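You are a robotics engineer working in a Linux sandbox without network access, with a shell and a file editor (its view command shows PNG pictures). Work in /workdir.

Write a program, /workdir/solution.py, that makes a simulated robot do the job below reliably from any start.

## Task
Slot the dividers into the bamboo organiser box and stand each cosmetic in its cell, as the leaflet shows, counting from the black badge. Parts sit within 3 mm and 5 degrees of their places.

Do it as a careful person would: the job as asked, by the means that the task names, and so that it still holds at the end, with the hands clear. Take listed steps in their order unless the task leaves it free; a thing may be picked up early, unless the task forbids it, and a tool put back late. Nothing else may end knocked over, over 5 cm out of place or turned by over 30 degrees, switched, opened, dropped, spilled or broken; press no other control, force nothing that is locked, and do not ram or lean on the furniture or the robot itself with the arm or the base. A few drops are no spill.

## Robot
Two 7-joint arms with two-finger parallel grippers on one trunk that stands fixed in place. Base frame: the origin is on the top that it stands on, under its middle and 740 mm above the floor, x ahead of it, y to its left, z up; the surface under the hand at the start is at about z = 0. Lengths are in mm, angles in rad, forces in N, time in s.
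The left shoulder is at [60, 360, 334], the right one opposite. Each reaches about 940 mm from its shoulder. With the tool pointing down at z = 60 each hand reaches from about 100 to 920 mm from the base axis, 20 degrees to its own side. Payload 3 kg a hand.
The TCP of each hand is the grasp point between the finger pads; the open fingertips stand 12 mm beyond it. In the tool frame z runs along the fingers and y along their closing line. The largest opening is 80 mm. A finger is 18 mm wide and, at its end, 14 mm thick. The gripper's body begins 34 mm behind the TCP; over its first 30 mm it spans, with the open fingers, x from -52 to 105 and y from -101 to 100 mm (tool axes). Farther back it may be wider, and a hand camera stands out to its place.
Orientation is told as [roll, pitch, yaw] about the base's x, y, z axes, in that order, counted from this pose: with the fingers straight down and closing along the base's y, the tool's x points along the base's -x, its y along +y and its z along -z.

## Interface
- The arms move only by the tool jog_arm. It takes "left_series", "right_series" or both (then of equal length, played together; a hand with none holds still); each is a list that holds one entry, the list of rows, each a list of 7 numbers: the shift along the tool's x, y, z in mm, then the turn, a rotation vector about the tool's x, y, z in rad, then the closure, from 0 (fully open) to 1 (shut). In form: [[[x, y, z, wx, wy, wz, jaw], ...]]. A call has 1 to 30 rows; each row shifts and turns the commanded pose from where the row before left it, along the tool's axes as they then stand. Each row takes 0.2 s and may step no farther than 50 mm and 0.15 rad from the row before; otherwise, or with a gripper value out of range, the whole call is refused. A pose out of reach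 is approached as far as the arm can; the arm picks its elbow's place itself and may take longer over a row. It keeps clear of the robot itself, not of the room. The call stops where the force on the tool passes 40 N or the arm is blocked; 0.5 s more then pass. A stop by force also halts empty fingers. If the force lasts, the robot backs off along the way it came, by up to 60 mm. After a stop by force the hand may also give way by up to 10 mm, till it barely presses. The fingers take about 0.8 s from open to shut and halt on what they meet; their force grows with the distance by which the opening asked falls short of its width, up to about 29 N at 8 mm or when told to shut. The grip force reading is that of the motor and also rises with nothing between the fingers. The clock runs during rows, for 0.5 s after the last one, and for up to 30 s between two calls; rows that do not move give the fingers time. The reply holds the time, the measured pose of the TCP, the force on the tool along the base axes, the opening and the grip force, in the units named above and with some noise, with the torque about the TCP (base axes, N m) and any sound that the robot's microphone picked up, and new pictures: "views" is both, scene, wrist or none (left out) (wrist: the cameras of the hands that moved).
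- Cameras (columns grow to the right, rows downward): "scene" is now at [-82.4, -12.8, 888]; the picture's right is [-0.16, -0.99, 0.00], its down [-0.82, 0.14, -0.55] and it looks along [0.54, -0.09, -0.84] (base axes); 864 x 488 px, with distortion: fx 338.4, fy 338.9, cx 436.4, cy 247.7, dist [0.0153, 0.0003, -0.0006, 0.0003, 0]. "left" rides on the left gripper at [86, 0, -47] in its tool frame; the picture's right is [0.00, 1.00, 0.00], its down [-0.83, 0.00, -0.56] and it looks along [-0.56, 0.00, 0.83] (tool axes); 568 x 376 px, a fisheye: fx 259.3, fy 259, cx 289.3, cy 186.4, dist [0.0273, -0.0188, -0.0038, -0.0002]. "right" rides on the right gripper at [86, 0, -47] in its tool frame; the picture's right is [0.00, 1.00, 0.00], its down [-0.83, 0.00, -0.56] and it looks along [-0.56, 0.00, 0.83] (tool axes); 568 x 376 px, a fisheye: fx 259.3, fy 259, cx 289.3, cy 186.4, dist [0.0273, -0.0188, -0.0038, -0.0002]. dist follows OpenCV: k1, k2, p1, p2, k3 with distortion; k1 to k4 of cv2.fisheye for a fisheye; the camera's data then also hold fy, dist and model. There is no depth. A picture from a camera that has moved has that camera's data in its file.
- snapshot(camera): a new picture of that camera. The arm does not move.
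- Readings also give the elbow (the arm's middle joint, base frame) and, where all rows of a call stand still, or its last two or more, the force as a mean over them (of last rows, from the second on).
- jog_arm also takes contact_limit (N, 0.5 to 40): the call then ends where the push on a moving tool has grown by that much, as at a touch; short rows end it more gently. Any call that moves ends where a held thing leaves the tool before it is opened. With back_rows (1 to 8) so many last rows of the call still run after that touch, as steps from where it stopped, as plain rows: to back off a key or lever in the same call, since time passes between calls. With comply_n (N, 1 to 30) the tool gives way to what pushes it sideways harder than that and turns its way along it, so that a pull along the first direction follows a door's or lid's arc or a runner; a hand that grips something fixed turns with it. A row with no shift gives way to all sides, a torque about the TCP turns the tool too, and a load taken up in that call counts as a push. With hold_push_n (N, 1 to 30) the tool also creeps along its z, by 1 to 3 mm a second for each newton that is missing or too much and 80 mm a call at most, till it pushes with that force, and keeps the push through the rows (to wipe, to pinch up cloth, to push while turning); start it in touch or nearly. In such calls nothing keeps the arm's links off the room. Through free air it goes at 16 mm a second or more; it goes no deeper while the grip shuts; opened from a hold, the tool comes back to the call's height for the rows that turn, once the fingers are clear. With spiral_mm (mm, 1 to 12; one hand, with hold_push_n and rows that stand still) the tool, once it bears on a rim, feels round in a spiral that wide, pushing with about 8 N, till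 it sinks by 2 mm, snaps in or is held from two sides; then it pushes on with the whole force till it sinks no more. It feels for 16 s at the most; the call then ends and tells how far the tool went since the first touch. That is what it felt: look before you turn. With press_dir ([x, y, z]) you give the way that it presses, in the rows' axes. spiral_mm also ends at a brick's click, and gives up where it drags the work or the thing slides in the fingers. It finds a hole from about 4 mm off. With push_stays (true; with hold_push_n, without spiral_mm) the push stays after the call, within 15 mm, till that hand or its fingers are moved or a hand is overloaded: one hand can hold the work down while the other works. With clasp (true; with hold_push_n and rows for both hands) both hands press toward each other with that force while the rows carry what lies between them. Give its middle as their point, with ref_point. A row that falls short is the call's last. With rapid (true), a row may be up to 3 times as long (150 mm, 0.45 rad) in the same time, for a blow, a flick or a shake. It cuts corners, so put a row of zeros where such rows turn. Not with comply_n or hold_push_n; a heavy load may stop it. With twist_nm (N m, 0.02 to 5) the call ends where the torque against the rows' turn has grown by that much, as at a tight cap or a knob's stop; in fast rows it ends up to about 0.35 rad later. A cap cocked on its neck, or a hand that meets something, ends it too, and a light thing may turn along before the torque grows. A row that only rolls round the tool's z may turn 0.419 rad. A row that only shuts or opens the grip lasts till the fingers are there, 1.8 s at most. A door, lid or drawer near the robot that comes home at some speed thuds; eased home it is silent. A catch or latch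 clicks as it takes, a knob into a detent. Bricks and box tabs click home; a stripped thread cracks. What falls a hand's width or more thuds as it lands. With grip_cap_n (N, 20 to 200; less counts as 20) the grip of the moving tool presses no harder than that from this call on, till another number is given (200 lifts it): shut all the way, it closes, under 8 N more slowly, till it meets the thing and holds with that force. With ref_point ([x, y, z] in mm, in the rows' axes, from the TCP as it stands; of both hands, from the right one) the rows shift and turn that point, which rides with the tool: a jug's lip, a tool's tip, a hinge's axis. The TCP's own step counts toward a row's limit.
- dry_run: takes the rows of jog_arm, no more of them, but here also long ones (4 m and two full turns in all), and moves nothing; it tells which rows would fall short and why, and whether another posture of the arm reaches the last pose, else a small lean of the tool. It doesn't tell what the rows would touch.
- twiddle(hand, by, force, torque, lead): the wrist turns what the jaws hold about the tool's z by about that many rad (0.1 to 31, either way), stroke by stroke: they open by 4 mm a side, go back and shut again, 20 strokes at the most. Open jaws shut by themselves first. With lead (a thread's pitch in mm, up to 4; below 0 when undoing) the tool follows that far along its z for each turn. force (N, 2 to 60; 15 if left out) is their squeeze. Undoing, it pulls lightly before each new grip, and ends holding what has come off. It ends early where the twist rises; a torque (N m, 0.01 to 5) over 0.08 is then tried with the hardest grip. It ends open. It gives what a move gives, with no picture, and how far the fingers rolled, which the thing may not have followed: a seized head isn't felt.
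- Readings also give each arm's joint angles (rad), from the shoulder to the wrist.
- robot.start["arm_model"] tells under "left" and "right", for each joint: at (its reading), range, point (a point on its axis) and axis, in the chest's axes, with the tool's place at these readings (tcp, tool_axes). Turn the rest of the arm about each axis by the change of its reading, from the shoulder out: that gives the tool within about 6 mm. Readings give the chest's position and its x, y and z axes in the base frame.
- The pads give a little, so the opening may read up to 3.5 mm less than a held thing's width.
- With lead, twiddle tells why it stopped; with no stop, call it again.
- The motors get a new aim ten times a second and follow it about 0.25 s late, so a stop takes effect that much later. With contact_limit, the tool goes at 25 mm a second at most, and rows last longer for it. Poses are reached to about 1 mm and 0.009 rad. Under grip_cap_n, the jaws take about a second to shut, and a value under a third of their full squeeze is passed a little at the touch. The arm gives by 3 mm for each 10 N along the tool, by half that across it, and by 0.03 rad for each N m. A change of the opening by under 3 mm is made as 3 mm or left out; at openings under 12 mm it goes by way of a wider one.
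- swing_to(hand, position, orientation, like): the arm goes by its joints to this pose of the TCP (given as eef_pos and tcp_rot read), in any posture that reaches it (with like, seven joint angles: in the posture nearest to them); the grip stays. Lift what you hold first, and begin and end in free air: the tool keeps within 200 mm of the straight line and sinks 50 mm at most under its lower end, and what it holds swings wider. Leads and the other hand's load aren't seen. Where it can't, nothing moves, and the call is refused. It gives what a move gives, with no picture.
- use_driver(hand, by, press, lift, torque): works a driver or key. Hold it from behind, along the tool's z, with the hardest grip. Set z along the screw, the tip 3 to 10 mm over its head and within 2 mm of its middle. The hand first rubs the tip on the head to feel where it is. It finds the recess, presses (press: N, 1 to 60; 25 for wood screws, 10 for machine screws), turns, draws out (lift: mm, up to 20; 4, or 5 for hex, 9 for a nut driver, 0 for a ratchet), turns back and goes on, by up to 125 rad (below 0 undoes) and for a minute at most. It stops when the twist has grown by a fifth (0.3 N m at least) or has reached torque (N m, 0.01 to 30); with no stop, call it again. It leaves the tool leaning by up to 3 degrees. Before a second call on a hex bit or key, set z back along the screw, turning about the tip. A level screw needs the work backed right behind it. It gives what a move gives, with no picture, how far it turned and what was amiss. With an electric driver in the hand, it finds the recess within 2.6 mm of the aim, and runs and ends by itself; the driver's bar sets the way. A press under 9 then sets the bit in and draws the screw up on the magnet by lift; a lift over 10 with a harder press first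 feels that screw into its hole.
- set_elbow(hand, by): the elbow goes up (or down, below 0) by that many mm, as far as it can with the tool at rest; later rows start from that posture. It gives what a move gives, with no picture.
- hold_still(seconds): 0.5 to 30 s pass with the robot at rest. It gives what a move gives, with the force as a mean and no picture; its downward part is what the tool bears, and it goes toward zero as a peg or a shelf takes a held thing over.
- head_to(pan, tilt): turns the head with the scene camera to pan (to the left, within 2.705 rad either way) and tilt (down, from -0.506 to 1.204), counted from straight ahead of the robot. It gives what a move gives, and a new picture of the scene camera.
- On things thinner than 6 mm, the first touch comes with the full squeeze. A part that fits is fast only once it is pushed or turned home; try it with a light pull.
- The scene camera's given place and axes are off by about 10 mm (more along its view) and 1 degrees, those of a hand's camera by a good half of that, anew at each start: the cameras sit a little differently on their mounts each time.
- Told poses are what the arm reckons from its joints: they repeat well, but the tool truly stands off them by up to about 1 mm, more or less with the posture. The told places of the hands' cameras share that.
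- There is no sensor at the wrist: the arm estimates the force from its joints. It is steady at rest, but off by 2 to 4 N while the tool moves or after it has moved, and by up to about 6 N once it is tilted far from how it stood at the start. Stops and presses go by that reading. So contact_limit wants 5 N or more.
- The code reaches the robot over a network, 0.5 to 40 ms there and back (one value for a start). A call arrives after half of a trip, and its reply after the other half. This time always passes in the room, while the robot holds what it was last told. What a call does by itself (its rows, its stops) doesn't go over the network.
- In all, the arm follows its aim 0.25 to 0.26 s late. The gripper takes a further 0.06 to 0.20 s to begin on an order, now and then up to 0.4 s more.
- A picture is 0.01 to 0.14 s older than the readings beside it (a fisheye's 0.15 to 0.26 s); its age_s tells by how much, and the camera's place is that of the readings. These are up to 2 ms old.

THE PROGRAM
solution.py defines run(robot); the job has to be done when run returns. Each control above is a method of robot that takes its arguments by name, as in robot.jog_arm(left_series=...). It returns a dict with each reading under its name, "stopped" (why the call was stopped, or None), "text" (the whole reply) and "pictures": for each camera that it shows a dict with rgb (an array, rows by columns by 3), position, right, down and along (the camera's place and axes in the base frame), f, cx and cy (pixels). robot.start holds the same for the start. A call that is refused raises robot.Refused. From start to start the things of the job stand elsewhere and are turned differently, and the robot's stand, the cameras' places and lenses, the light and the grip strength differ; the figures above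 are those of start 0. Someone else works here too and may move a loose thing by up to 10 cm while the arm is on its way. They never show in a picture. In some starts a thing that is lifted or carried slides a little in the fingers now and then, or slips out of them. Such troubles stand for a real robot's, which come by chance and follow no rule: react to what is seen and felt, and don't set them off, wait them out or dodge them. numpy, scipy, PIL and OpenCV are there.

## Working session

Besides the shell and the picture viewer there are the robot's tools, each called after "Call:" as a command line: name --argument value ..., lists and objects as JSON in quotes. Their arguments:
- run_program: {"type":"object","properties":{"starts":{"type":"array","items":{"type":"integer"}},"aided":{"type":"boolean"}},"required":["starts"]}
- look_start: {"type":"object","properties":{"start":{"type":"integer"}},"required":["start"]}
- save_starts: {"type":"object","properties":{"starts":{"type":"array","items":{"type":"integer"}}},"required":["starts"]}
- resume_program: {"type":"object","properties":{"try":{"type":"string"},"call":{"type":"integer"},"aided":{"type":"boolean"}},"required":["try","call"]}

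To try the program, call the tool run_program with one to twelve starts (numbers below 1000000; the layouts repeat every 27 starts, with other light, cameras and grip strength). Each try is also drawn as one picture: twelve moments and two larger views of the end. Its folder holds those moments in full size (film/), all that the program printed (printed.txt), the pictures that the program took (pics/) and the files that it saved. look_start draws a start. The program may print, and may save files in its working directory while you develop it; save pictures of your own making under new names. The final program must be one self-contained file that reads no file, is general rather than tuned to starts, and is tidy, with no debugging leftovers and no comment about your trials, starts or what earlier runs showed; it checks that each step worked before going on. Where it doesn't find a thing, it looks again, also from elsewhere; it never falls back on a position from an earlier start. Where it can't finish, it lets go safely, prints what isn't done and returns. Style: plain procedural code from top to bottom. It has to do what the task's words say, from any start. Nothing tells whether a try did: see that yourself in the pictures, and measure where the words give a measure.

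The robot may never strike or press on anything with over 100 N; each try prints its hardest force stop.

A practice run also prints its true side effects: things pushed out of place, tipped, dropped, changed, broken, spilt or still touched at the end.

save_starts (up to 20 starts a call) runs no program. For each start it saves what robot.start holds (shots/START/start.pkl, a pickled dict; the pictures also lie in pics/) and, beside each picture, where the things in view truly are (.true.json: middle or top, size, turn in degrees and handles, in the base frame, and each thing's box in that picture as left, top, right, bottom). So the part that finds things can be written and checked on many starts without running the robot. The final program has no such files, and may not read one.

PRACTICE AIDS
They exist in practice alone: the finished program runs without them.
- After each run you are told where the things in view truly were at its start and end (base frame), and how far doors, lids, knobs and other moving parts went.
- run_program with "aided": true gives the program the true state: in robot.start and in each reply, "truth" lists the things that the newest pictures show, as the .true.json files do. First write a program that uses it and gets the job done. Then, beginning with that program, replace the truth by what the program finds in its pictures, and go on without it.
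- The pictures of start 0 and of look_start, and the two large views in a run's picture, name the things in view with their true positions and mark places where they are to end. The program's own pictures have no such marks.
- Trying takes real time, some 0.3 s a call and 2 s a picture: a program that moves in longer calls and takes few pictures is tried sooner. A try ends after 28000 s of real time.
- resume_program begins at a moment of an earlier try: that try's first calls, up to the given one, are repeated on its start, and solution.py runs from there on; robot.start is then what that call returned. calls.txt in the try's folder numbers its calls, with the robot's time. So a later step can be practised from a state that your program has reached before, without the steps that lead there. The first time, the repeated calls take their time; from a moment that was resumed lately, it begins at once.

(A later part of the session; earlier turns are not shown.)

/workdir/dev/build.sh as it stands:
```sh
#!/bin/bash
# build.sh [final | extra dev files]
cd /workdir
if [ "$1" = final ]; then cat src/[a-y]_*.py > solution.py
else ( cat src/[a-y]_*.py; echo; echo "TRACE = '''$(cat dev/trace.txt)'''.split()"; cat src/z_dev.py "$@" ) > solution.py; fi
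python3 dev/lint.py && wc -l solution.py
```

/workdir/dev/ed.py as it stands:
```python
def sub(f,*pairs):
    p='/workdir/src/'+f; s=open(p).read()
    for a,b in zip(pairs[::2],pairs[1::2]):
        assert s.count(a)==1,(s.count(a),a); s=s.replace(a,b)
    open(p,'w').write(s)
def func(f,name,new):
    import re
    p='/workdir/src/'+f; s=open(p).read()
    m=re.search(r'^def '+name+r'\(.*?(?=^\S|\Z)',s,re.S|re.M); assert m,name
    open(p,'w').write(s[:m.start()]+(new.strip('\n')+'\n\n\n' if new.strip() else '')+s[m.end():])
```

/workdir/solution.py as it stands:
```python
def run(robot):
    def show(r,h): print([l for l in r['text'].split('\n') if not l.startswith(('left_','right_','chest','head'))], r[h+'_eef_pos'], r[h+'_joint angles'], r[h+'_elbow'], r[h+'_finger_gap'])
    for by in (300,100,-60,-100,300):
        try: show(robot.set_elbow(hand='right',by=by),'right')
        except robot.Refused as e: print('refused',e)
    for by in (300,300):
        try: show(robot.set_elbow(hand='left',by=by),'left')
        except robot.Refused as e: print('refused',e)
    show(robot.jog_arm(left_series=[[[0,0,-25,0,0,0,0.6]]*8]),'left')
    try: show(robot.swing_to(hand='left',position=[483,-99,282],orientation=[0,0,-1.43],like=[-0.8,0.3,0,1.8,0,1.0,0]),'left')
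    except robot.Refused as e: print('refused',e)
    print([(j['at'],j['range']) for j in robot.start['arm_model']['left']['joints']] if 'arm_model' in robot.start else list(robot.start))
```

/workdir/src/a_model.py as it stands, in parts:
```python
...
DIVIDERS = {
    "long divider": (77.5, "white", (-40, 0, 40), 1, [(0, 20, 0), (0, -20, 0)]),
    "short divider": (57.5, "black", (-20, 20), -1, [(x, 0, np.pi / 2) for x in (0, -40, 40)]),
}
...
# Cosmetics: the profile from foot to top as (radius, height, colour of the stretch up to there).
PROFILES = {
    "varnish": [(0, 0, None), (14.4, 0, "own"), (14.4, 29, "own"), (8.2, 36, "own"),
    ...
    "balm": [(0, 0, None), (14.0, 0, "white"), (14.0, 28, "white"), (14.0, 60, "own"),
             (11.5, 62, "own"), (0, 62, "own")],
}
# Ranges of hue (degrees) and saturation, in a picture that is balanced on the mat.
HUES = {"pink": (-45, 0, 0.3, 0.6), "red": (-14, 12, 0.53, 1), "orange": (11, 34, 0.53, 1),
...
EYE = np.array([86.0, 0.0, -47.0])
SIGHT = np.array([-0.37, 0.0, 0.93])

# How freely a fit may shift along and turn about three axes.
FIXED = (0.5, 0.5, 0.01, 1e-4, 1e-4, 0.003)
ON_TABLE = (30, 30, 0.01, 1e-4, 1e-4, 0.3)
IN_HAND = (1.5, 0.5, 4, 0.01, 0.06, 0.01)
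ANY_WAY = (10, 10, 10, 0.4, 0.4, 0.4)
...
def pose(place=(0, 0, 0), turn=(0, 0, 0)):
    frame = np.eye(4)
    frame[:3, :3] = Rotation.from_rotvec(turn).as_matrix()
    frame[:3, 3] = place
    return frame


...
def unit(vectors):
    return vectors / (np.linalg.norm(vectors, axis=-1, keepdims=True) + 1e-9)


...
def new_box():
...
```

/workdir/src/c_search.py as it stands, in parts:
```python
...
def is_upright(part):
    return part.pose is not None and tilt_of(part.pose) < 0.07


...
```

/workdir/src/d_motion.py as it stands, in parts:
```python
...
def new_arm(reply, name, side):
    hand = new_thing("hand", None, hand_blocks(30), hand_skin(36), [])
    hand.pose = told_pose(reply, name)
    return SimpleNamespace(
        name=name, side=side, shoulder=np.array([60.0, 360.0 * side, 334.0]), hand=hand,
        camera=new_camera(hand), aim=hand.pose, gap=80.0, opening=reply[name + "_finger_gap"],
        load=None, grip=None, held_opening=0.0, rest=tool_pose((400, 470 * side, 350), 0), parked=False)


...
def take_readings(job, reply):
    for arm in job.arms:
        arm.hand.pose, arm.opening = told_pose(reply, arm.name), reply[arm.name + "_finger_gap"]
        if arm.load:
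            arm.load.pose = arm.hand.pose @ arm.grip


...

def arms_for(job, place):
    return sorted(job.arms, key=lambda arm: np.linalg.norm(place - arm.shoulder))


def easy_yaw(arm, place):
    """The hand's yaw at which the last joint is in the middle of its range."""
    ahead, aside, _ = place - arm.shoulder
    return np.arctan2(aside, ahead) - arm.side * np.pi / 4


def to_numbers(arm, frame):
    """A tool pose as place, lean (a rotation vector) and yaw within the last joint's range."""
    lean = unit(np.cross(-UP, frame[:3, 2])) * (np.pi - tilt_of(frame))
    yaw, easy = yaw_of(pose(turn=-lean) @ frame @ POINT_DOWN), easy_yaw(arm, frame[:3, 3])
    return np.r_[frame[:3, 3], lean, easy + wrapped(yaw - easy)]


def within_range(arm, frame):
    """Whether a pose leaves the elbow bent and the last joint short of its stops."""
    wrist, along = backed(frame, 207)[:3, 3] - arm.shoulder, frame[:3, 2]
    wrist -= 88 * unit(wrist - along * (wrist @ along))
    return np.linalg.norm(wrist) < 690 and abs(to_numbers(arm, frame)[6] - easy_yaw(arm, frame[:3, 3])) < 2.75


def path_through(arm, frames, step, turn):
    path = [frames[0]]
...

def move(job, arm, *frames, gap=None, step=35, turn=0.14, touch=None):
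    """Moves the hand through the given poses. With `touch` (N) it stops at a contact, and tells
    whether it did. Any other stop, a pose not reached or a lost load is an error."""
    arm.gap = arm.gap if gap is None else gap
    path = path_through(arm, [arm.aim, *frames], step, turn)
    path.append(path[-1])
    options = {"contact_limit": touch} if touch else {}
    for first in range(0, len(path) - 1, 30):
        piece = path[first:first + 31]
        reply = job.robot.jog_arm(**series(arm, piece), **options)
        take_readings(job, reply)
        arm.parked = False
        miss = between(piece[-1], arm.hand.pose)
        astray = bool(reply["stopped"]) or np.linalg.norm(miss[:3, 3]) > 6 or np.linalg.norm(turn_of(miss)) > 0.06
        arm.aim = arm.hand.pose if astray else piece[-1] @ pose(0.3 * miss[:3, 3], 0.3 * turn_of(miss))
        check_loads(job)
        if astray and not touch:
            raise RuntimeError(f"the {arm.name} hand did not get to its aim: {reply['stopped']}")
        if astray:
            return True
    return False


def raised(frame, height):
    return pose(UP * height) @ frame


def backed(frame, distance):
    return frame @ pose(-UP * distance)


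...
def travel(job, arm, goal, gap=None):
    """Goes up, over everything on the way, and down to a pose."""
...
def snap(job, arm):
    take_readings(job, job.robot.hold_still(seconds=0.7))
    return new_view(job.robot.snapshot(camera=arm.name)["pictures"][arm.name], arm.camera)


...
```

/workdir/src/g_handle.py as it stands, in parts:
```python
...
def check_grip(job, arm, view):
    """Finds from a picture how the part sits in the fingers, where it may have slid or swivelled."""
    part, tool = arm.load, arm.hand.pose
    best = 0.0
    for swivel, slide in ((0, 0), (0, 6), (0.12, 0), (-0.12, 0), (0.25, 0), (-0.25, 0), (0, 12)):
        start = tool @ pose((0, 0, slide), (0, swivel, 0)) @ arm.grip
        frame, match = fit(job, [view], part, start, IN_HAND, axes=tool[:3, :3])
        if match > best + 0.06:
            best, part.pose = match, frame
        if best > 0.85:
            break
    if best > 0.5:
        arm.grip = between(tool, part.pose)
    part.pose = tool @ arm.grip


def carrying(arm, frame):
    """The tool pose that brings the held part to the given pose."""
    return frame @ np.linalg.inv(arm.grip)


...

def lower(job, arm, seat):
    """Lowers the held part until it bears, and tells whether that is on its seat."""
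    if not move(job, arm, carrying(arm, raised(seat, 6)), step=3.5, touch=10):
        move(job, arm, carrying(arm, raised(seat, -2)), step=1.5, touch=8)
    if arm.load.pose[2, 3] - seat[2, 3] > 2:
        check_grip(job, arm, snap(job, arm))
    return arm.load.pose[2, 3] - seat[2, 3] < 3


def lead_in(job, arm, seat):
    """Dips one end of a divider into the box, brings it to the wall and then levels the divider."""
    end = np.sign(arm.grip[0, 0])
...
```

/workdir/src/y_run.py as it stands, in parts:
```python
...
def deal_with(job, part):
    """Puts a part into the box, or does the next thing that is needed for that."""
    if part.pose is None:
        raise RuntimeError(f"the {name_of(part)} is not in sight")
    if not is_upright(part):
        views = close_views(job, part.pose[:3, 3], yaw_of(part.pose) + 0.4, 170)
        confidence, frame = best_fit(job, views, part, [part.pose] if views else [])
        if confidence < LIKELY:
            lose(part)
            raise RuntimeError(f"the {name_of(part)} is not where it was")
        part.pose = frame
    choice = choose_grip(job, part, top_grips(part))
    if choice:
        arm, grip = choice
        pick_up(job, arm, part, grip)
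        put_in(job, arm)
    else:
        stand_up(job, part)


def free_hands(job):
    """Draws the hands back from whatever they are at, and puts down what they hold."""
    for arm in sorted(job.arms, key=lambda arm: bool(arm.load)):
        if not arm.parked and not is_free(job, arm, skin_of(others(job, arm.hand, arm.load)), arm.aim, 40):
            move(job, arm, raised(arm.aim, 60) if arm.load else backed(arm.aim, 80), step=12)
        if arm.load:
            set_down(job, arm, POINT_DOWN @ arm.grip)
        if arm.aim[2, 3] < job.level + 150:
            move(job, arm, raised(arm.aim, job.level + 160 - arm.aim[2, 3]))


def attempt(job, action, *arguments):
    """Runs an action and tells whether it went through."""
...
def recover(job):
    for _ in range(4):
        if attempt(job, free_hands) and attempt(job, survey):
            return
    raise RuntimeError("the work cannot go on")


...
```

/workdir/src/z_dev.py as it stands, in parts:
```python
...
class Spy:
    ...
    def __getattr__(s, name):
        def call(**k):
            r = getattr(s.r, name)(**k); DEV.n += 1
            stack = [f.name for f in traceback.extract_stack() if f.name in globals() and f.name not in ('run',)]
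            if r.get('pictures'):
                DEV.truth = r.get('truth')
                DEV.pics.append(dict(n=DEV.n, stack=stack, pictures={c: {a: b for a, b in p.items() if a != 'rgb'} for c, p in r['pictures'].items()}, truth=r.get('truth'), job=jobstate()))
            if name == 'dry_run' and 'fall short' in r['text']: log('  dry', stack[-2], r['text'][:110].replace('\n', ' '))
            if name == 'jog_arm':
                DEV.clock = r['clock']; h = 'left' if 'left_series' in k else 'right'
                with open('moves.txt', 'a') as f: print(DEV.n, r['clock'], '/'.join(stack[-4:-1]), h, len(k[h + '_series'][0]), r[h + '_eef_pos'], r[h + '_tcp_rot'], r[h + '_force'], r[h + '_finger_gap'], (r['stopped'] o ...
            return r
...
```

```bash
cd /workdir && cat > /tmp/e.py <<'EOF'
exec(open('/workdir/dev/ed.py').read())
s=open('/workdir/src/a_model.py').read()
a,b=s.index('PROFILES = {'),s.index('# Ranges of hue')
s=s[:a]+s[a:b].replace('14.4','14.7').replace('(11.5, 62','(XX, 62').replace('11.5','11.7').replace('XX','11.5').replace('14.0','14.2')+s[b:]
open('/workdir/src/a_model.py','w').write(s)
sub('a_model.py','IN_HAND = (1.5, 0.5, 4, 0.01, 0.06, 0.01)','IN_HAND = (0.2, 0.4, 3, 0.01, 0.02, 0.01)')
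sub('d_motion.py','load=None, grip=None, held_opening=0.0,','swivel=0.0, load=None, grip=None, held_opening=0.0,\n       ',
'''reply[arm.name + "_finger_gap"]
        if arm.load:''','''reply[arm.name + "_finger_gap"]
        arm.swivel = reply[arm.name + "_joint angles"][2]
        if arm.load:''',
'''        if astray:
            return True
    return False
''','''        if astray:
            return True
        if not touch:
            raise_elbow(job, arm)
    return False
''',
'def move(job','''def raise_elbow(job, arm):
    """The elbow wanders sideways as the hand moves, and would end at the joints' stops."""
    if abs(arm.swivel) > 0.5:
        take_readings(job, job.robot.set_elbow(hand=arm.name, by=300))


def move(job''')
func('g_handle.py','lower','''
def lower(job, arm, seat):
    """Lowers the held part until it bears, and tells whether that is on its seat."""
    part = arm.load
    if not move(job, arm, carrying(arm, raised(seat, 6)), step=3.5, touch=10):
        move(job, arm, carrying(arm, raised(seat, -6)), step=1.5, touch=8)
    allowed = 3 if part.kind in DIVIDERS else 12
    if part.pose[2, 3] - seat[2, 3] > allowed - 1:
        check_grip(job, arm, snap(job, arm))
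    return part.pose[2, 3] - seat[2, 3] < allowed
''')
sub('g_handle.py','match > best + 0.06','match > best + 0.1')
sub('z_dev.py',"r[h + '_finger_gap'], (r['stopped'] or '')[:70], file=f)","r[h + '_finger_gap'], np.round(r[h + '_joint angles'], 1).tolist(), [l[:120] for l in r['text'].split('\\n')[1:] if not l.startswith(('left_', 'right_', 'chest', 'head')) and 'allow a turn' not in l] or '', file=f)",
"if name == 'jog_arm':","if name in ('jog_arm', 'set_elbow', 'swing_to'):","h = 'left' if 'left_series' in k else 'right'","h = k.get('hand') or ('left' if 'left_series' in k else 'right')","len(k[h + '_series'][0])","len(k.get(h + '_series', [[]])[0])")
EOF
python3 /tmp/e.py && dev/build.sh
```

```text
unused: ['sys']
1632 solution.py
```

Call:
run_program --starts '[7,2]' --aided true

```text
start 7: the program ran to its end; ended at 724 s after 482 calls; force stops 0; side effects: none; picture: runs/015_start7/film.png
truly, at the start (base frame, mm): bamboo organiser box middle [467.0, -28.0, 29.0], turned 135.0 degrees; long divider middle [672.0, -148.0, 26.0], turned 135.0 degrees; long divider middle [633.0, -187.0, 26.0], turned 135.0 degrees; short divider middle [590.0, -230.0, 26.0], turned 135.0 degrees; short divider middle [552.0, -269.0, 26.0], turned 135.0 degrees; short divider middle [513.0, -308.0, 26.0], turned 135.0 degrees; nail varnish middle [297.0, 113.0, 45.0], turned 135.0 degrees; nail varnish middle [240.0, -42.0, 45.0], turned 135.0 degrees; nail varnish middle [400.0, 117.0, 45.0], turned 135.0 degrees; nail varnish middle [244.0, 60.0, 45.0], turned 135.0 degrees; lipstick tube middle [301.0, 216.0, 46.0], turned 135.0 degrees; lipstick tube middle [293.0, 11.0, 46.0], turned 135.0 degrees; lipstick tube middle [191.0, 7.0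, 46.0], turned 135.0 degrees; balm stick middle [194.0, 110.0, 39.0], turned 135.0 degrees; balm stick middle [346.0, 64.0, 39.0], turned 135.0 degrees; balm stick middle [350.0, 166.0, 39.0], turned 135.0 degrees
truly, at the end (base frame, mm): bamboo organiser box middle [468.0, -28.0, 29.0], turned 135.0 degrees; long divider middle [482.0, -14.0, 32.0], turned 135.0 degrees; long divider middle [454.0, -43.0, 32.0], turned 135.0 degrees; short divider middle [468.0, -29.0, 32.0], turned -135.0 degrees; short divider middle [497.0, -56.0, 32.0], turned 45.0 degrees; short divider middle [440.0, 0.0, 32.0], turned 46.0 degrees; nail varnish middle [482.0, -98.0, 51.0], turned 138.0 degrees; nail varnish middle [454.0, -70.0, 51.0], turned 136.0 degrees; nail varnish middle [425.0, -42.0, 51.0], turned 136.0 degrees; nail varnish middle [397.0, -14.0, 51.0], turned 146.0 degrees; lipstick tube middle [511.0, -70.0, 52.0], turned 124.0 degrees; lipstick tube middle [482.0, -43.0, 52.0], turned 136.0 degrees; lipstick tube middle [424.0, 13.0, 52.0], turned 137.0 degrees; balm stick middle [194.0, 110.0, 39.0], turned 135.0 degrees; balm stick middle [482.0, 13.0, 45.0], turned 159.0 degrees; balm stick middle [454.0, 43.0, 45.0], turned 130.0 degrees
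Setback: the hand met something on its way to the green balm.
Setback: the left hand did not get to its aim: None.
Setback: the hand met something on its way to the green balm.
Setback: the left hand did not get to its aim: stopped in row 2 (left hand): the arm was blocked (arm near the robot's body); the commanded pose is now the measured one.
Setback: the left hand did not get to its aim: stopped in row 1 (left hand): the arm was blocked (arm near the robot's body); the commanded pose is now the measured one.
Setback: the left hand did not get to its aim: stopped in row 1 (left hand): the arm was blocked (arm near the robot's body); the commanded pose is now the measured one.
Setback: the left hand did not get to its aim: stopped in row 1 (left hand): the arm was blocked (arm near the robot's body); the commanded pose is now the measured one.
Setback: the work cannot go on.
Setback: the left hand did not get to its aim: stopped in row 1 (left hand): the arm was blocked (arm near the robot's body); the commanded pose is now the measured one.
Setback: the left hand did not get to its aim: stopped in row 1 (left hand): the arm was blocked (arm near the robot's body); the commanded pose is now the measured one.
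Not in place: green balm.

start 2: the program ran to its end; ended at 654 s after 420 calls; force stops 0; side effects: none; picture: runs/015_start2/film.png
truly, at the start (base frame, mm): bamboo organiser box middle [560.0, -100.0, 29.0], turned 90.0 degrees; long divider middle [620.0, -330.0, 26.0], turned 90.0 degrees; long divider middle [565.0, -330.0, 26.0], turned 90.0 degrees; short divider middle [505.0, -330.0, 26.0], turned 90.0 degrees; short divider middle [450.0, -330.0, 26.0], turned 90.0 degrees; short divider middle [395.0, -330.0, 26.0], turned 90.0 degrees; nail varnish middle [540.0, 120.0, 45.0], turned 90.0 degrees; nail varnish middle [390.0, 50.0, 45.0], turned 90.0 degrees; nail varnish middle [615.0, 50.0, 45.0], turned 90.0 degrees; nail varnish middle [465.0, 120.0, 45.0], turned 90.0 degrees; lipstick tube middle [615.0, 190.0, 46.0], turned 90.0 degrees; lipstick tube middle [465.0, 50.0, 46.0], turned 90.0 degrees; lipstick tube middle [390.0, 120.0, 46.0], turned 90.0 degrees; balm stick middle [465.0, 190.0, 39.0], turned 90.0 degrees; balm stick middle [540.0, 50.0, 39.0], turned 90.0 degrees; balm stick middle [615.0, 120.0, 39.0], turned 90.0 degrees
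truly, at the end (base frame, mm): bamboo organiser box middle [560.0, -101.0, 29.0], turned 90.0 degrees; long divider middle [581.0, -101.0, 32.0], turned 90.0 degrees; long divider middle [541.0, -101.0, 32.0], turned 90.0 degrees; short divider middle [560.0, -101.0, 32.0], turned 0.0 degrees; short divider middle [560.0, -141.0, 32.0], turned 0.0 degrees; short divider middle [561.0, -61.0, 32.0], turned -180.0 degrees; nail varnish middle [519.0, -160.0, 51.0], turned 90.0 degrees; nail varnish middle [520.0, -121.0, 51.0], turned 87.0 degrees; nail varnish middle [521.0, -81.0, 51.0], turned 87.0 degrees; nail varnish middle [522.0, -41.0, 51.0], turned 90.0 degrees; lipstick tube middle [560.0, -162.0, 52.0], turned 94.0 degrees; lipstick tube middle [561.0, -121.0, 52.0], turned 117.0 degrees; lipstick tube middle [562.0, -41.0, 52.0], turned 123.0 degrees; balm stick middle [599.0, -161.0, 45.0], turned 108.0 degrees; balm stick middle [600.0, -81.0, 45.0], turned 92.0 degrees; balm stick middle [600.0, -42.0, 45.0], turned 30.0 degrees
All parts are in place.
```

```bash
cd /workdir; cat > dev/sum.sh <<'EOF'
#!/bin/bash
# unusual lines of a run
for d in "$@"; do echo "== $d"; grep -E "ERR|False|inspect|set_down|stand_up|clear_n|END|Error|find_box" /workdir/runs/$d/log.txt | cut -c1-170; done
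EOF
chmod +x dev/sum.sh; dev/sum.sh 015_start7 015_start2; grep check_grip runs/015_start2/log.txt | cut -c1-150;  grep -E "\['|\[\"" runs/015_start7/moves.txt | grep -v raise_elbow | cut -c1-330 | head -8; grep -c raise_elbow runs/015_start*/moves.txt
```

```text
== 015_start7
 415 ERR deal_with the hand met something on its way to the green balm
 435 ERR survey the left hand did not get to its aim: None
 476 ERR deal_with the hand met something on its way to the green balm
 477 ERR free_hands the left hand did not get to its aim: stopped in row 2 (left hand): the arm was blocked (arm near the robot's body); the commanded pose is now the mea
 478 ERR free_hands the left hand did not get to its aim: stopped in row 1 (left hand): the arm was blocked (arm near the robot's body); the commanded pose is now the mea
 479 ERR free_hands the left hand did not get to its aim: stopped in row 1 (left hand): the arm was blocked (arm near the robot's body); the commanded pose is now the mea
 480 ERR free_hands the left hand did not get to its aim: stopped in row 1 (left hand): the arm was blocked (arm near the robot's body); the commanded pose is now the mea
 481 ERR free_hands the left hand did not get to its aim: stopped in row 1 (left hand): the arm was blocked (arm near the robot's body); the commanded pose is now the mea
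 482 END clock 724.3 cpu 23 pics 80
== 015_start2
 417 inspect ((red varnish,teal varnish,purple varnish,yellow varnish,pink lipstick,red lipstick,orange lipstick,green balm,blue balm,yellow balm)) -> None 1.3s
 420 END clock 653.9 cpu 24 pics 75
 127    check_grip white long divider <[539.9 -99.5  82. ] y-90.3 t0.2> err[-0.1  0.5 -0. ] true y90.0 t0 -> None m [0.93]
 146    check_grip white long divider <[ 579.4 -100.6   81.1] y89.9 t0.3> err[-0.6  0.4  0.1] true y90.0 t0 -> None m [0.54 0.42 0.38 0.57]
 166    check_grip black short divider <[560.2 -99.9  80.8] y179.8 t0.1> err[ 0.2  0.1 -1.2] true y0.0 t0 -> None m [0.53 0.62 0.35 0.34]
 186    check_grip black short divider <[ 559.8 -139.7   80.5] y179.9 t0.2> err[ 0.8  0.3 -1.5] true y0.0 t0 -> None m [0.52 0.58 0.38 0.4 ]
 206    check_grip black short divider <[559.5 -60.7  81.1] y179.4 t0.5> err[-1.5  0.3  0.1] true y180.0 t0 -> None m [0.85]
 227    check_grip purple varnish <[520.1 -79.6 102.9] y-60.5 t0.3> err[ 0.1 -0.6  1.9] true y87.0 t0 -> None m [0.97]
 245    check_grip red varnish <[ 519.2 -160.9  102.4] y74.5 t0.6> err[ 0.2 -0.9  0.4] true y90.0 t1 -> None m [1.]
 263    check_grip teal varnish <[ 519.7 -120.5  131.5] y-52.9 t0.0> err[-0.3 -0.5  0.5] true y88.0 t0 -> None m [0.86]
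 281    check_grip yellow varnish <[521.5 -40.6 102.1] y-67.8 t0.9> err[-0.5 -0.6  1.1] true y90.0 t0 -> None m [0.17 0.37 0.24 0.38]
 299    check_grip red lipstick <[ 560.1 -120.5  100.5] y7.0 t1.0> err[ 0.1 -0.5  0.5] true y117.0 t0 -> None m [0.92]
 317    check_grip orange lipstick <[561.5 -41.4 103.1] y-157.8 t0.9> err[-0.5 -0.4  1.1] true y124.0 t2 -> None m [0.59 0.44 0.51 0.41]
 335    check_grip pink lipstick <[ 560.3 -161.6  102.8] y157.2 t0.3> err[-0.7  0.4  0.8] true y94.0 t0 -> None m [0.92]
 353    check_grip blue balm <[600.7 -81.4  96.7] y-90.6 t0.6> err[-0.3 -0.4  1.7] true y92.0 t2 -> None m [0.43 0.41 0.36 0.42]
 371    check_grip yellow balm <[600.6 -41.1 111.8] y179.8 t0.4> err[ 0.6 -0.1  1.8] true y30.0 t0 -> None m [0.9]
 390    check_grip green balm <[ 599.3 -161.8  131.5] y-30.6 t0.1> err[-0.7  0.2  1.5] true y108.0 t1 -> None m [0.9]
30 43.6 park/travel/move left 0 [399.8, 469.4, 349.8] [0.0, -0.002, 0.002] [-1.1, -0.4, -0.7] 60.0 [-0.2, -0.6, -0.1, 2.6, -0.0, 1.1, -0.3] ['left hand out of reach, approached as far as the arm can: row 1']
41 57.4 look/travel/move right 0 [543.5, -94.8, 150.2] [0.3, -0.003, 0.763] [-2.9, -0.4, -0.6] 60.0 [-0.1, 0.4, 0.5, 2.1, 0.1, 0.8, -0.4] ['right hand out of reach, approached as far as the arm can: row 1']
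46 63.3 look/travel/move right 0 [363.9, 49.8, 128.5] [-0.324, 0.49, 1.389] [-1.3, 2.0, -0.5] 60.0 [0.8, 0.4, 0.3, 2.1, -0.6, 1.1, 0.0] ['right hand out of reach, approached as far as the arm can: row 1']
70 101.0 look/travel/move right 0 [407.0, -88.6, 177.1] [0.002, -0.199, 0.78] [-2.8, 0.0, -0.4] 60.0 [-0.3, -0.2, 1.0, 2.7, 0.4, 0.4, -0.4] ['right hand out of reach, approached as far as the arm can: row 1']
80 114.3 look/travel/move right 0 [222.2, -102.0, 210.4] [0.002, -0.452, -2.641] [-0.2, 3.2, 0.4] 60.0 [0.4, -0.3, 0.5, 2.7, 0.3, 1.2, -3.0] ['right hand out of reach, approached as far as the arm can: row 1']
85 119.1 look/travel/move right 0 [201.3, -81.7, 209.9] [0.003, -0.451, -2.042] [0.7, 2.8, 0.1] 60.0 [0.5, -0.3, 0.6, 2.6, 0.1, 1.2, -3.3] ['right hand out of reach, approached as far as the arm can: row 1']
89 128.4 park/travel/move right 0 [353.8, -378.3, 349.2] [-0.012, 0.108, 0.997] [-0.6, 2.5, -0.2] 60.0 [-0.2, -0.8, 0.2, 2.7, 0.0, 1.3, -1.1] ['right hand out of reach, approached as far as the arm can: row 1']
101 148.2 look/travel/move left 0 [234.6, 68.6, 247.7] [-0.005, -0.099, 0.867] [-0.8, -0.5, 0.3] 60.0 [0.9, -0.5, 0.2, 2.8, 0.0, 0.9, 1.9] ['left hand out of reach, approached as far as the arm can: row 1']
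runs/015_start2/moves.txt:0
runs/015_start7/moves.txt:0
```

View /workdir/runs/015_start7/film.png

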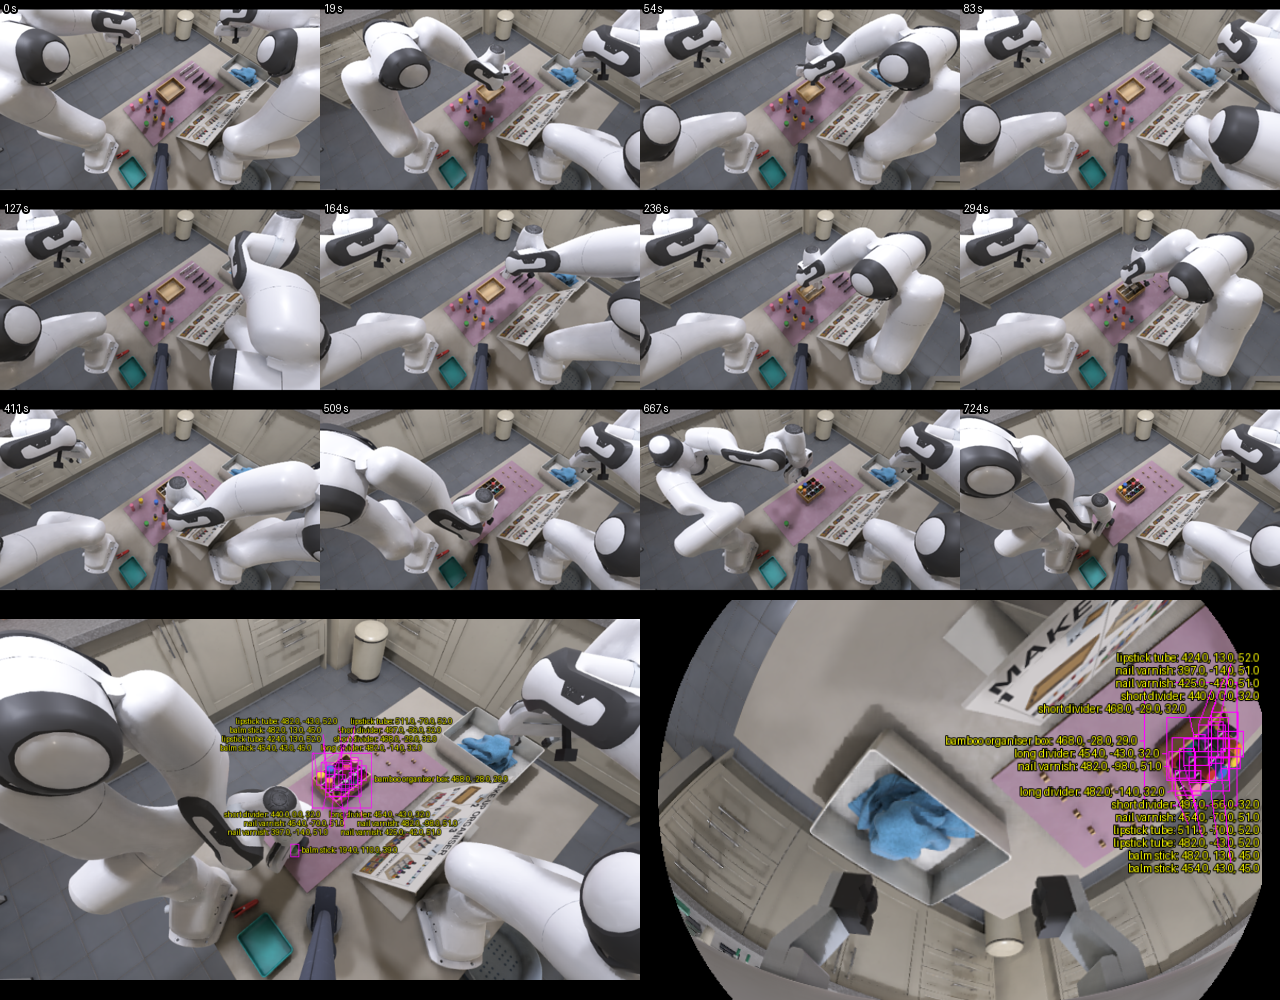

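```bash
cd /workdir && awk '($1>=409 && $1<=417)||($1>=431&&$1<=436)||($1>=472&&$1<=477)' runs/015_start7/moves.txt | cut -c1-330; python3 - <<'EOF'
import pickle
s=pickle.load(open('/workdir/shots/0/start.pkl','rb'))
m=s['arm_model']; print(m.keys()); 
for k,v in m['left'].items(): print(k,v)
EOF
```

```text
411 628.8 pick_up/close_on/travel left 11 [195.3, 109.2, 145.2] [-0.003, -0.007, -1.96] [-0.4, -0.1, 0.1] 49.9 [-1.4, 0.6, 2.2, 3.0, -0.8, 0.6, -0.3] 
412 629.6 close_on/travel/move left 0 [195.3, 109.2, 145.2] [-0.006, -0.005, -1.96] [-0.4, 0.0, 0.0] 49.9 [-1.4, 0.6, 2.2, 3.0, -0.8, 0.6, -0.3] ['left hand out of reach, approached as far as the arm can: row 1']
415 634.6 deal_with/pick_up/close_on left 18 [194.8, 110.4, 73.4] [-0.005, -0.005, -1.958] [-1.9, -0.6, 0.4] 49.9 [-0.8, 0.1, 1.7, 3.0, -0.6, 0.2, -0.5] ["left hand out of reach, approached as far as the arm can: row 16 (row 16: the arm would meet the robot's body; short by "]
416 636.8 recover/attempt/free_hands left 8 [195.3, 110.7, 153.3] [-0.005, -0.005, -1.958] [-0.8, -1.3, -0.4] 49.9 [-1.4, 0.7, 2.2, 3.0, -0.9, 0.7, -0.3] 
417 637.6 attempt/free_hands/move left 0 [195.3, 110.7, 153.2] [-0.005, -0.005, -1.958] [0.0, -0.5, -1.1] 49.9 [-1.4, 0.6, 2.2, 3.0, -0.8, 0.7, -0.4] ['left hand out of reach, approached as far as the arm can: row 1']
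431 655.5 overview/look/travel left 27 [218.0, 56.4, 247.4] [0.009, -0.096, 0.729] [-2.5, 0.5, 0.6] 60.0 [-1.7, 0.5, 2.8, 2.8, -0.3, 0.9, 2.1] 
432 656.3 look/travel/move left 0 [218.0, 56.4, 247.4] [0.009, -0.096, 0.729] [-2.5, 0.5, 0.6] 60.0 [-1.7, 0.5, 2.8, 2.8, -0.3, 0.9, 2.1] ['left hand out of reach, approached as far as the arm can: row 1']
435 661.7 look/park/travel left 18 [409.3, 467.2, 349.2] [-0.002, 0.004, -0.019] [-1.5, 0.1, 0.5] 60.0 [-2.0, 1.3, 2.2, 2.5, -1.0, 1.7, 0.5] 
472 714.2 pick_up/close_on/travel left 16 [194.7, 110.2, 143.7] [0.0, 0.002, -1.957] [-0.3, 0.3, 1.4] 49.9 [-1.4, 0.6, 2.2, 3.0, -0.8, 0.6, -0.3] 
473 715.0 close_on/travel/move left 0 [195.1, 110.2, 143.5] [0.002, 0.002, -1.957] [-0.2, 0.6, 1.7] 49.9 [-1.4, 0.6, 2.2, 3.0, -0.8, 0.6, -0.3] ['left hand out of reach, approached as far as the arm can: row 1']
476 720.1 deal_with/pick_up/close_on left 18 [195.1, 110.6, 73.4] [0.002, 0.0, -1.957] [0.0, 1.0, -0.3] 49.9 [-0.9, 0.1, 1.7, 3.0, -0.6, 0.2, -0.4] ["left hand out of reach, approached as far as the arm can: row 16 (row 16: the arm would meet the robot's body; short by "]
477 720.8 recover/attempt/free_hands left 8 [195.0, 110.6, 73.5] [0.002, 0.0, -1.957] [-3.4, -1.2, -0.2] 49.9 [-0.8, 0.1, 1.7, 3.0, -0.6, 0.2, -0.4] ['stops so far: 1', "stopped in row 2 (left hand): the arm was blocked (arm near the robot's body); the commanded pose is now the measured on"]
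dict_keys(['left', 'right'])
at [0.15743, 0.21729, 0.08465, 1.89578, -0.02129, 1.02922, 0.25098]
range [[-2.86234, 2.86234], [-1.72788, 1.72788], [-2.86234, 2.86234], [0.10472, 3.03687], [-2.86234, 2.86234], [-0.57596, 3.12414], [-3.64774, 2.07694]]
point [[60.0, 360.0, 0.0], [60.0, 360.0, 0.0], [127.3, 349.3, 308.6], [205.5, 329.8, 290.9], [565.8, 239.2, 163.6], [565.8, 239.2, 163.6], [651.1, 217.3, 56.6]]
axis [[0.0, 0.0, -1.0], [0.1568, 0.9876, 0.0], [-0.213, 0.0338, -0.9765], [0.2378, 0.9711, -0.0182], [-0.83, 0.213, 0.5154], [0.2485, 0.9686, 0.0], [0.0, 0.0, 1.0]]
slides [False, False, False, False, False, False, False]
tcp [651.1, 217.3, -43.4]
tool_axes [[-1.0, 0.0002, 0.0], [0.0002, 1.0, 0.0], [0.0, 0.0, -1.0]]
```

```bash
cd /workdir && cat > dev/j3.py <<'EOF'
import sys,re
for d in sys.argv[1:]:
    for h in('left','right'):
        out=[]
        for l in open(f'/workdir/runs/{d}/moves.txt'):
            w=l.split()
            if w[3]!=h: continue
            j=eval(re.findall(r'\[[^\]]*\]',l)[3])
            if abs(j[2])>0.8: out.append(f"{w[0]}{'e' if w[4]=='0' else ''}:{j[1]}/{j[2]}")
        print(d,h,len(out),' '.join(out[:60]))
EOF
python3 dev/j3.py 015_start7 015_start2
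```

```text
015_start7 left 83 100:-0.9/1.0 336:-0.7/1.0 337e:-0.7/1.0 340:-0.1/1.3 341:-0.1/1.3 342e:-0.1/1.3 343:-0.6/1.1 344e:-0.6/1.1 346:-0.7/2.2 347e:-0.5/2.8 350:-0.5/2.8 351e:-0.5/2.8 352:-0.7/2.5 353:-0.7/2.5 354:-0.7/2.5 355e:-0.6/2.8 356:-0.5/2.5 357e:-0.5/2.7 361:0.1/2.2 362e:0.1/2.2 365:-0.3/2.5 366:-0.3/2.5 367e:-0.2/2.8 368:-0.1/2.5 369e:-0.1/2.5 371:-0.4/2.5 372e:-0.4/2.7 375:-0.4/2.7 376e:-0.4/2.7 377:-0.6/2.5 378:-0.6/2.5 379:-0.6/2.5 380e:-0.5/2.6 381:-0.4/2.4 382e:-0.3/2.6 386:0.3/2.4 387e:0.3/2.4 390:-0.2/2.5 391:-0.2/2.5 392e:-0.2/2.5 393:0.2/2.2 394e:0.2/2.2 396:-0.3/2.3 397e:-0.3/2.5 400:-0.3/2.5 401e:-0.3/2.5 402:-0.5/2.5 403:-0.5/2.5 404:-0.5/2.5 405e:-0.4/2.7 406:-0.3/2.4 407e:-0.3/2.4 411:0.6/2.2 412e:0.6/2.2 415:0.1/1.7 416:0.7/2.2 417e:0.6/2.2 418:0.7/2.2 419e:0.7/2.3 421:0.6/1.7
015_start7 right 4 69:-0.2/1.0 70e:-0.2/1.0 107:-0.4/0.9 449:-0.4/1.0
015_start2 left 0 
015_start2 right 2 409:0.4/1.0 414:0.5/1.0
```

```bash
cd /workdir && cat > /tmp/e.py <<'EOF'
exec(open('/workdir/dev/ed.py').read())
func('d_motion.py','arms_for','''
def arms_for(job, place):
    """Both arms, first the one that is neither folded nor stretched at that place."""
    return sorted(job.arms, key=lambda arm: abs(np.linalg.norm((place - arm.shoulder)[:2]) - 500))
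''')
func('d_motion.py','within_range','''
def within_range(arm, frame):
    """Whether a pose leaves the elbow and the last joint well short of their stops."""
    wrist, along = backed(frame, 207)[:3, 3] - arm.shoulder, frame[:3, 2]
    wrist -= 88 * unit(wrist - along * (wrist @ along))
    twist = to_numbers(arm, frame)[6] - easy_yaw(arm, frame[:3, 3])
    return 275 < np.linalg.norm(wrist) < 690 and abs(twist) < 2.75
''')
func('d_motion.py','park','''
def swing(job, arm, frame):
    """Goes to a pose in free air by the joints, into a posture with the elbow up."""
    ahead, aside, _ = frame[:3, 3] - arm.shoulder
    angles = Rotation.from_matrix((frame @ POINT_DOWN)[:3, :3]).as_euler("xyz")
    posture = [-np.arctan2(aside, ahead), -0.4, 0, 2.5, 0, 1.1, to_numbers(arm, frame)[6] - np.arctan2(aside, ahead)]
    take_readings(job, job.robot.swing_to(hand=arm.name, position=frame[:3, 3].tolist(),
                                          orientation=angles.tolist(), like=np.array(posture).tolist()))
    arm.aim = arm.hand.pose


def park(job, arm):
    if not arm.parked and not arm.load:
        travel(job, arm, arm.rest)
        arm.parked = True
        if abs(arm.swivel) > 1:
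            swing(job, arm, arm.rest)
''')
sub('d_motion.py','(400, 470 * side, 350)','(420, 480 * side, 370)')
sub('y_run.py','''    if not is_upright(part):
        views''','''    for arm in job.arms:
        if abs(arm.swivel) > 1.4:
            park(job, arm)
    if not is_upright(part):
        views''')
EOF
python3 /tmp/e.py && cat > dev/x2.py <<'EOF'
def _run(robot):
    job = SimpleNamespace(robot=robot, arms=[new_arm(robot.start, "left", 1), new_arm(robot.start, "right", -1)], box=new_box(), parts=[], fixtures=[], level=8.0)
    arm=job.arms[0]; arm.gap=50; job.arms[1].parked=True
    out=unit((arm.aim[:3,3]-arm.shoulder)*(1,1,0))
    for d in (UP*60, UP*60+out*20, UP*40+out*40, out*40):
        print(d, attempt(job, move, arm, pose(d)@arm.aim), arm.hand.pose[:3,3])
        if arm.hand.pose[2,3]>100: break
    else: print(attempt(job, swing, arm, pose(UP*150+out*50)@arm.aim), arm.hand.pose[:3,3])
    print(attempt(job,park,arm), arm.swivel)
    print(robot.start['right_joint angles'])
    swing(job,job.arms[1],job.arms[1].rest)
EOF
dev/build.sh dev/x2.py
```

```text
unused: ['sys']
1660 solution.py
```

Call:
resume_program --try "015_start7" --call 476

```text
start 7: the program ran to its end; ended at 737 s after 7 calls; force stops 0; side effects: none; picture: runs/016_start7/film.png
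truly, at the start (base frame, mm): bamboo organiser box middle [467.0, -28.0, 29.0], turned 135.0 degrees; long divider middle [672.0, -148.0, 26.0], turned 135.0 degrees; long divider middle [633.0, -187.0, 26.0], turned 135.0 degrees; short divider middle [590.0, -230.0, 26.0], turned 135.0 degrees; short divider middle [552.0, -269.0, 26.0], turned 135.0 degrees; short divider middle [513.0, -308.0, 26.0], turned 135.0 degrees; nail varnish middle [297.0, 113.0, 45.0], turned 135.0 degrees; nail varnish middle [240.0, -42.0, 45.0], turned 135.0 degrees; nail varnish middle [400.0, 117.0, 45.0], turned 135.0 degrees; nail varnish middle [244.0, 60.0, 45.0], turned 135.0 degrees; lipstick tube middle [301.0, 216.0, 46.0], turned 135.0 degrees; lipstick tube middle [293.0, 11.0, 46.0], turned 135.0 degrees; lipstick tube middle [191.0, 7.0, 46.0], turned 135.0 degrees; balm stick middle [194.0, 110.0, 39.0], turned 135.0 degrees; balm stick middle [346.0, 64.0, 39.0], turned 135.0 degrees; balm stick middle [350.0, 166.0, 39.0], turned 135.0 degrees
truly, at the end (base frame, mm): bamboo organiser box middle [468.0, -28.0, 29.0], turned 135.0 degrees; long divider middle [482.0, -14.0, 32.0], turned 135.0 degrees; long divider middle [454.0, -43.0, 32.0], turned 135.0 degrees; short divider middle [468.0, -29.0, 32.0], turned -135.0 degrees; short divider middle [497.0, -56.0, 32.0], turned 45.0 degrees; short divider middle [440.0, 0.0, 32.0], turned 46.0 degrees; nail varnish middle [482.0, -98.0, 51.0], turned 138.0 degrees; nail varnish middle [454.0, -70.0, 51.0], turned 136.0 degrees; nail varnish middle [425.0, -42.0, 51.0], turned 136.0 degrees; nail varnish middle [397.0, -14.0, 51.0], turned 146.0 degrees; lipstick tube middle [511.0, -70.0, 52.0], turned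 124.0 degrees; lipstick tube middle [482.0, -43.0, 52.0], turned 136.0 degrees; lipstick tube middle [424.0, 13.0, 52.0], turned 137.0 degrees; balm stick middle [194.0, 110.0, 39.0], turned 135.0 degrees; balm stick middle [482.0, 13.0, 45.0], turned 159.0 degrees; balm stick middle [454.0, 43.0, 45.0], turned 130.0 degrees
Setback: the left hand did not get to its aim: None.
[ 0.  0. 60.] False [195.1 110.7  73.2]
[  9.53 -17.58  60.  ] True [204.7  92.6 133.4]
True 0.01
[-0.251, -0.621, -0.056, 2.615, -0.033, 1.145, -0.283]
```

```bash
cd /workdir && cut -c1-300 runs/016_start7/moves.txt
```

```text
1 720.8 _run/attempt left 3 [195.1, 110.7, 73.2] [0.002, 0.001, -1.957] [-0.2, 1.0, -0.3] 49.9 [-0.9, 0.1, 1.7, 3.0, -0.6, 0.2, -0.4] ["left hand out of reach, approached as far as the arm can: row 1 (row 1: the arm would meet the robot's body; short by 30"]
2 722.0 _run/attempt left 3 [204.6, 93.0, 133.4] [0.002, 0.001, -1.957] [-1.6, -0.6, -0.9] 49.9 [-1.2, 0.5, 2.1, 3.0, -0.8, 0.6, -0.3] 
3 723.6 _run/attempt/move left 0 [204.7, 92.6, 133.4] [0.0, 0.001, -1.957] [-0.8, -1.0, 0.8] 49.9 [-1.7, 0.3, 2.7, 3.0, -0.3, 0.4, -0.7] ['left hand out of reach, approached as far as the arm can: row 1']
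4 728.7 attempt/park/travel left 23 [420.6, 479.5, 370.1] [-0.002, 0.0, -0.002] [-2.0, -0.5, 0.7] 49.9 [-2.3, 1.0, 2.2, 2.4, -0.7, 1.5, 0.3] 
5 730.1 park/travel/move left 0 [420.9, 478.9, 370.5] [-0.003, 0.0, -0.004] [-1.2, -0.5, 0.4] 49.9 [-2.8, 0.7, 2.6, 2.5, -0.4, 1.2, -0.0] ['left hand out of reach, approached as far as the arm can: row 1']
6 735.3 _run/attempt/park left 0 [420.0, 480.0, 370.2] [-0.002, 0.002, 0.0] [-1.4, 0.4, -0.9] 49.9 [-0.3, -0.6, 0.0, 2.5, 0.0, 1.2, -0.3] 
7 736.7 _run right 0 [420.2, -480.1, 370.2] [0.002, -0.003, -0.002] [-2.6, 0.0, -1.4] 59.8 [0.1, -0.6, -0.4, 2.5, -0.2, 1.2, -0.1] 
```

```bash
cd /workdir && cat > /tmp/e.py <<'EOF'
exec(open('/workdir/dev/ed.py').read())
func('d_motion.py','swing','')
func('d_motion.py','park','''
def park(job, arm):
    """Takes an empty hand out of the way, and untwists its arm there if need be."""
    if not arm.parked and not arm.load:
        travel(job, arm, arm.rest)
        arm.parked = True
        if abs(arm.swivel) > 1:
            take_readings(job, job.robot.swing_to(hand=arm.name, position=arm.rest[:3, 3].tolist(),
                                                  orientation=[0, 0, 0], like=REST_POSTURE))
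''')
sub('a_model.py','''SIGHT = np.array([-0.37, 0.0, 0.93])
''','''SIGHT = np.array([-0.37, 0.0, 0.93])
REST_POSTURE = [-0.3, -0.6, 0.0, 2.5, 0.0, 1.2, -0.3]
''')
sub('y_run.py','def free_hands(job):','def free_hands(job, outward=0):',
'''            move(job, arm, raised(arm.aim, 60) if arm.load else backed(arm.aim, 80), step=12)
''','''            start = pose(outward * unit((arm.aim[:3, 3] - arm.shoulder) * (1, 1, 0))) @ arm.aim
            move(job, arm, raised(start, 60) if arm.load else backed(start, 80), step=12)
''','''    for _ in range(4):
        if attempt(job, free_hands) and''','''    for outward in (0, 0, 10, 25):
        if attempt(job, free_hands, outward) and''')
EOF
python3 /tmp/e.py && dev/build.sh; cat > dev/judge.py <<'EOF'
# judge from the truth of the last pictures (aided runs only)
import sys,pickle,glob,numpy as np
PLAN=[(-60,40),(-20,40),(20,40),(60,40),(-60,0),(-20,0),(60,0),(-60,-40),(20,-40),(60,-40)]
for d in sys.argv[1:]:
    o=pickle.load(open(d+'/out.pkl','rb'))
    T=max((r['truth'] or [] for r in o['pics'][::-1][:4]),key=len)
    if len(T)<16: print(d,'only',len(T)); continue
    b=T[0]; a=np.radians(b['yaw']); R=np.array([[np.cos(a),-np.sin(a)],[np.sin(a),np.cos(a)]])
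    L=[(np.array(t['centre'][:2])-b['centre'][:2])@R for t in T[1:]]
    e=[min(np.linalg.norm(l-s) for s in [(0,20),(0,-20),(0,0),(40,0),(-40,0)]) for l in L[:5]]+[np.linalg.norm(l-s) for l,s in zip(L[5:],PLAN)]
    print(d[5:],' '.join(f'{x:.1f}' for x in e),'tilt',max(t['tilt'] for t in T),'foot',max(t['foot_top_z'][0] for t in T))
EOF
python3 dev/judge.py runs/015_start2
```

```text
unused: ['sys']
1643 solution.py
015_start2 1.0 1.0 0.0 0.0 1.0 1.4 0.0 1.0 2.0 1.0 1.0 2.0 1.0 0.0 1.0 tilt 1 foot 14.0
```

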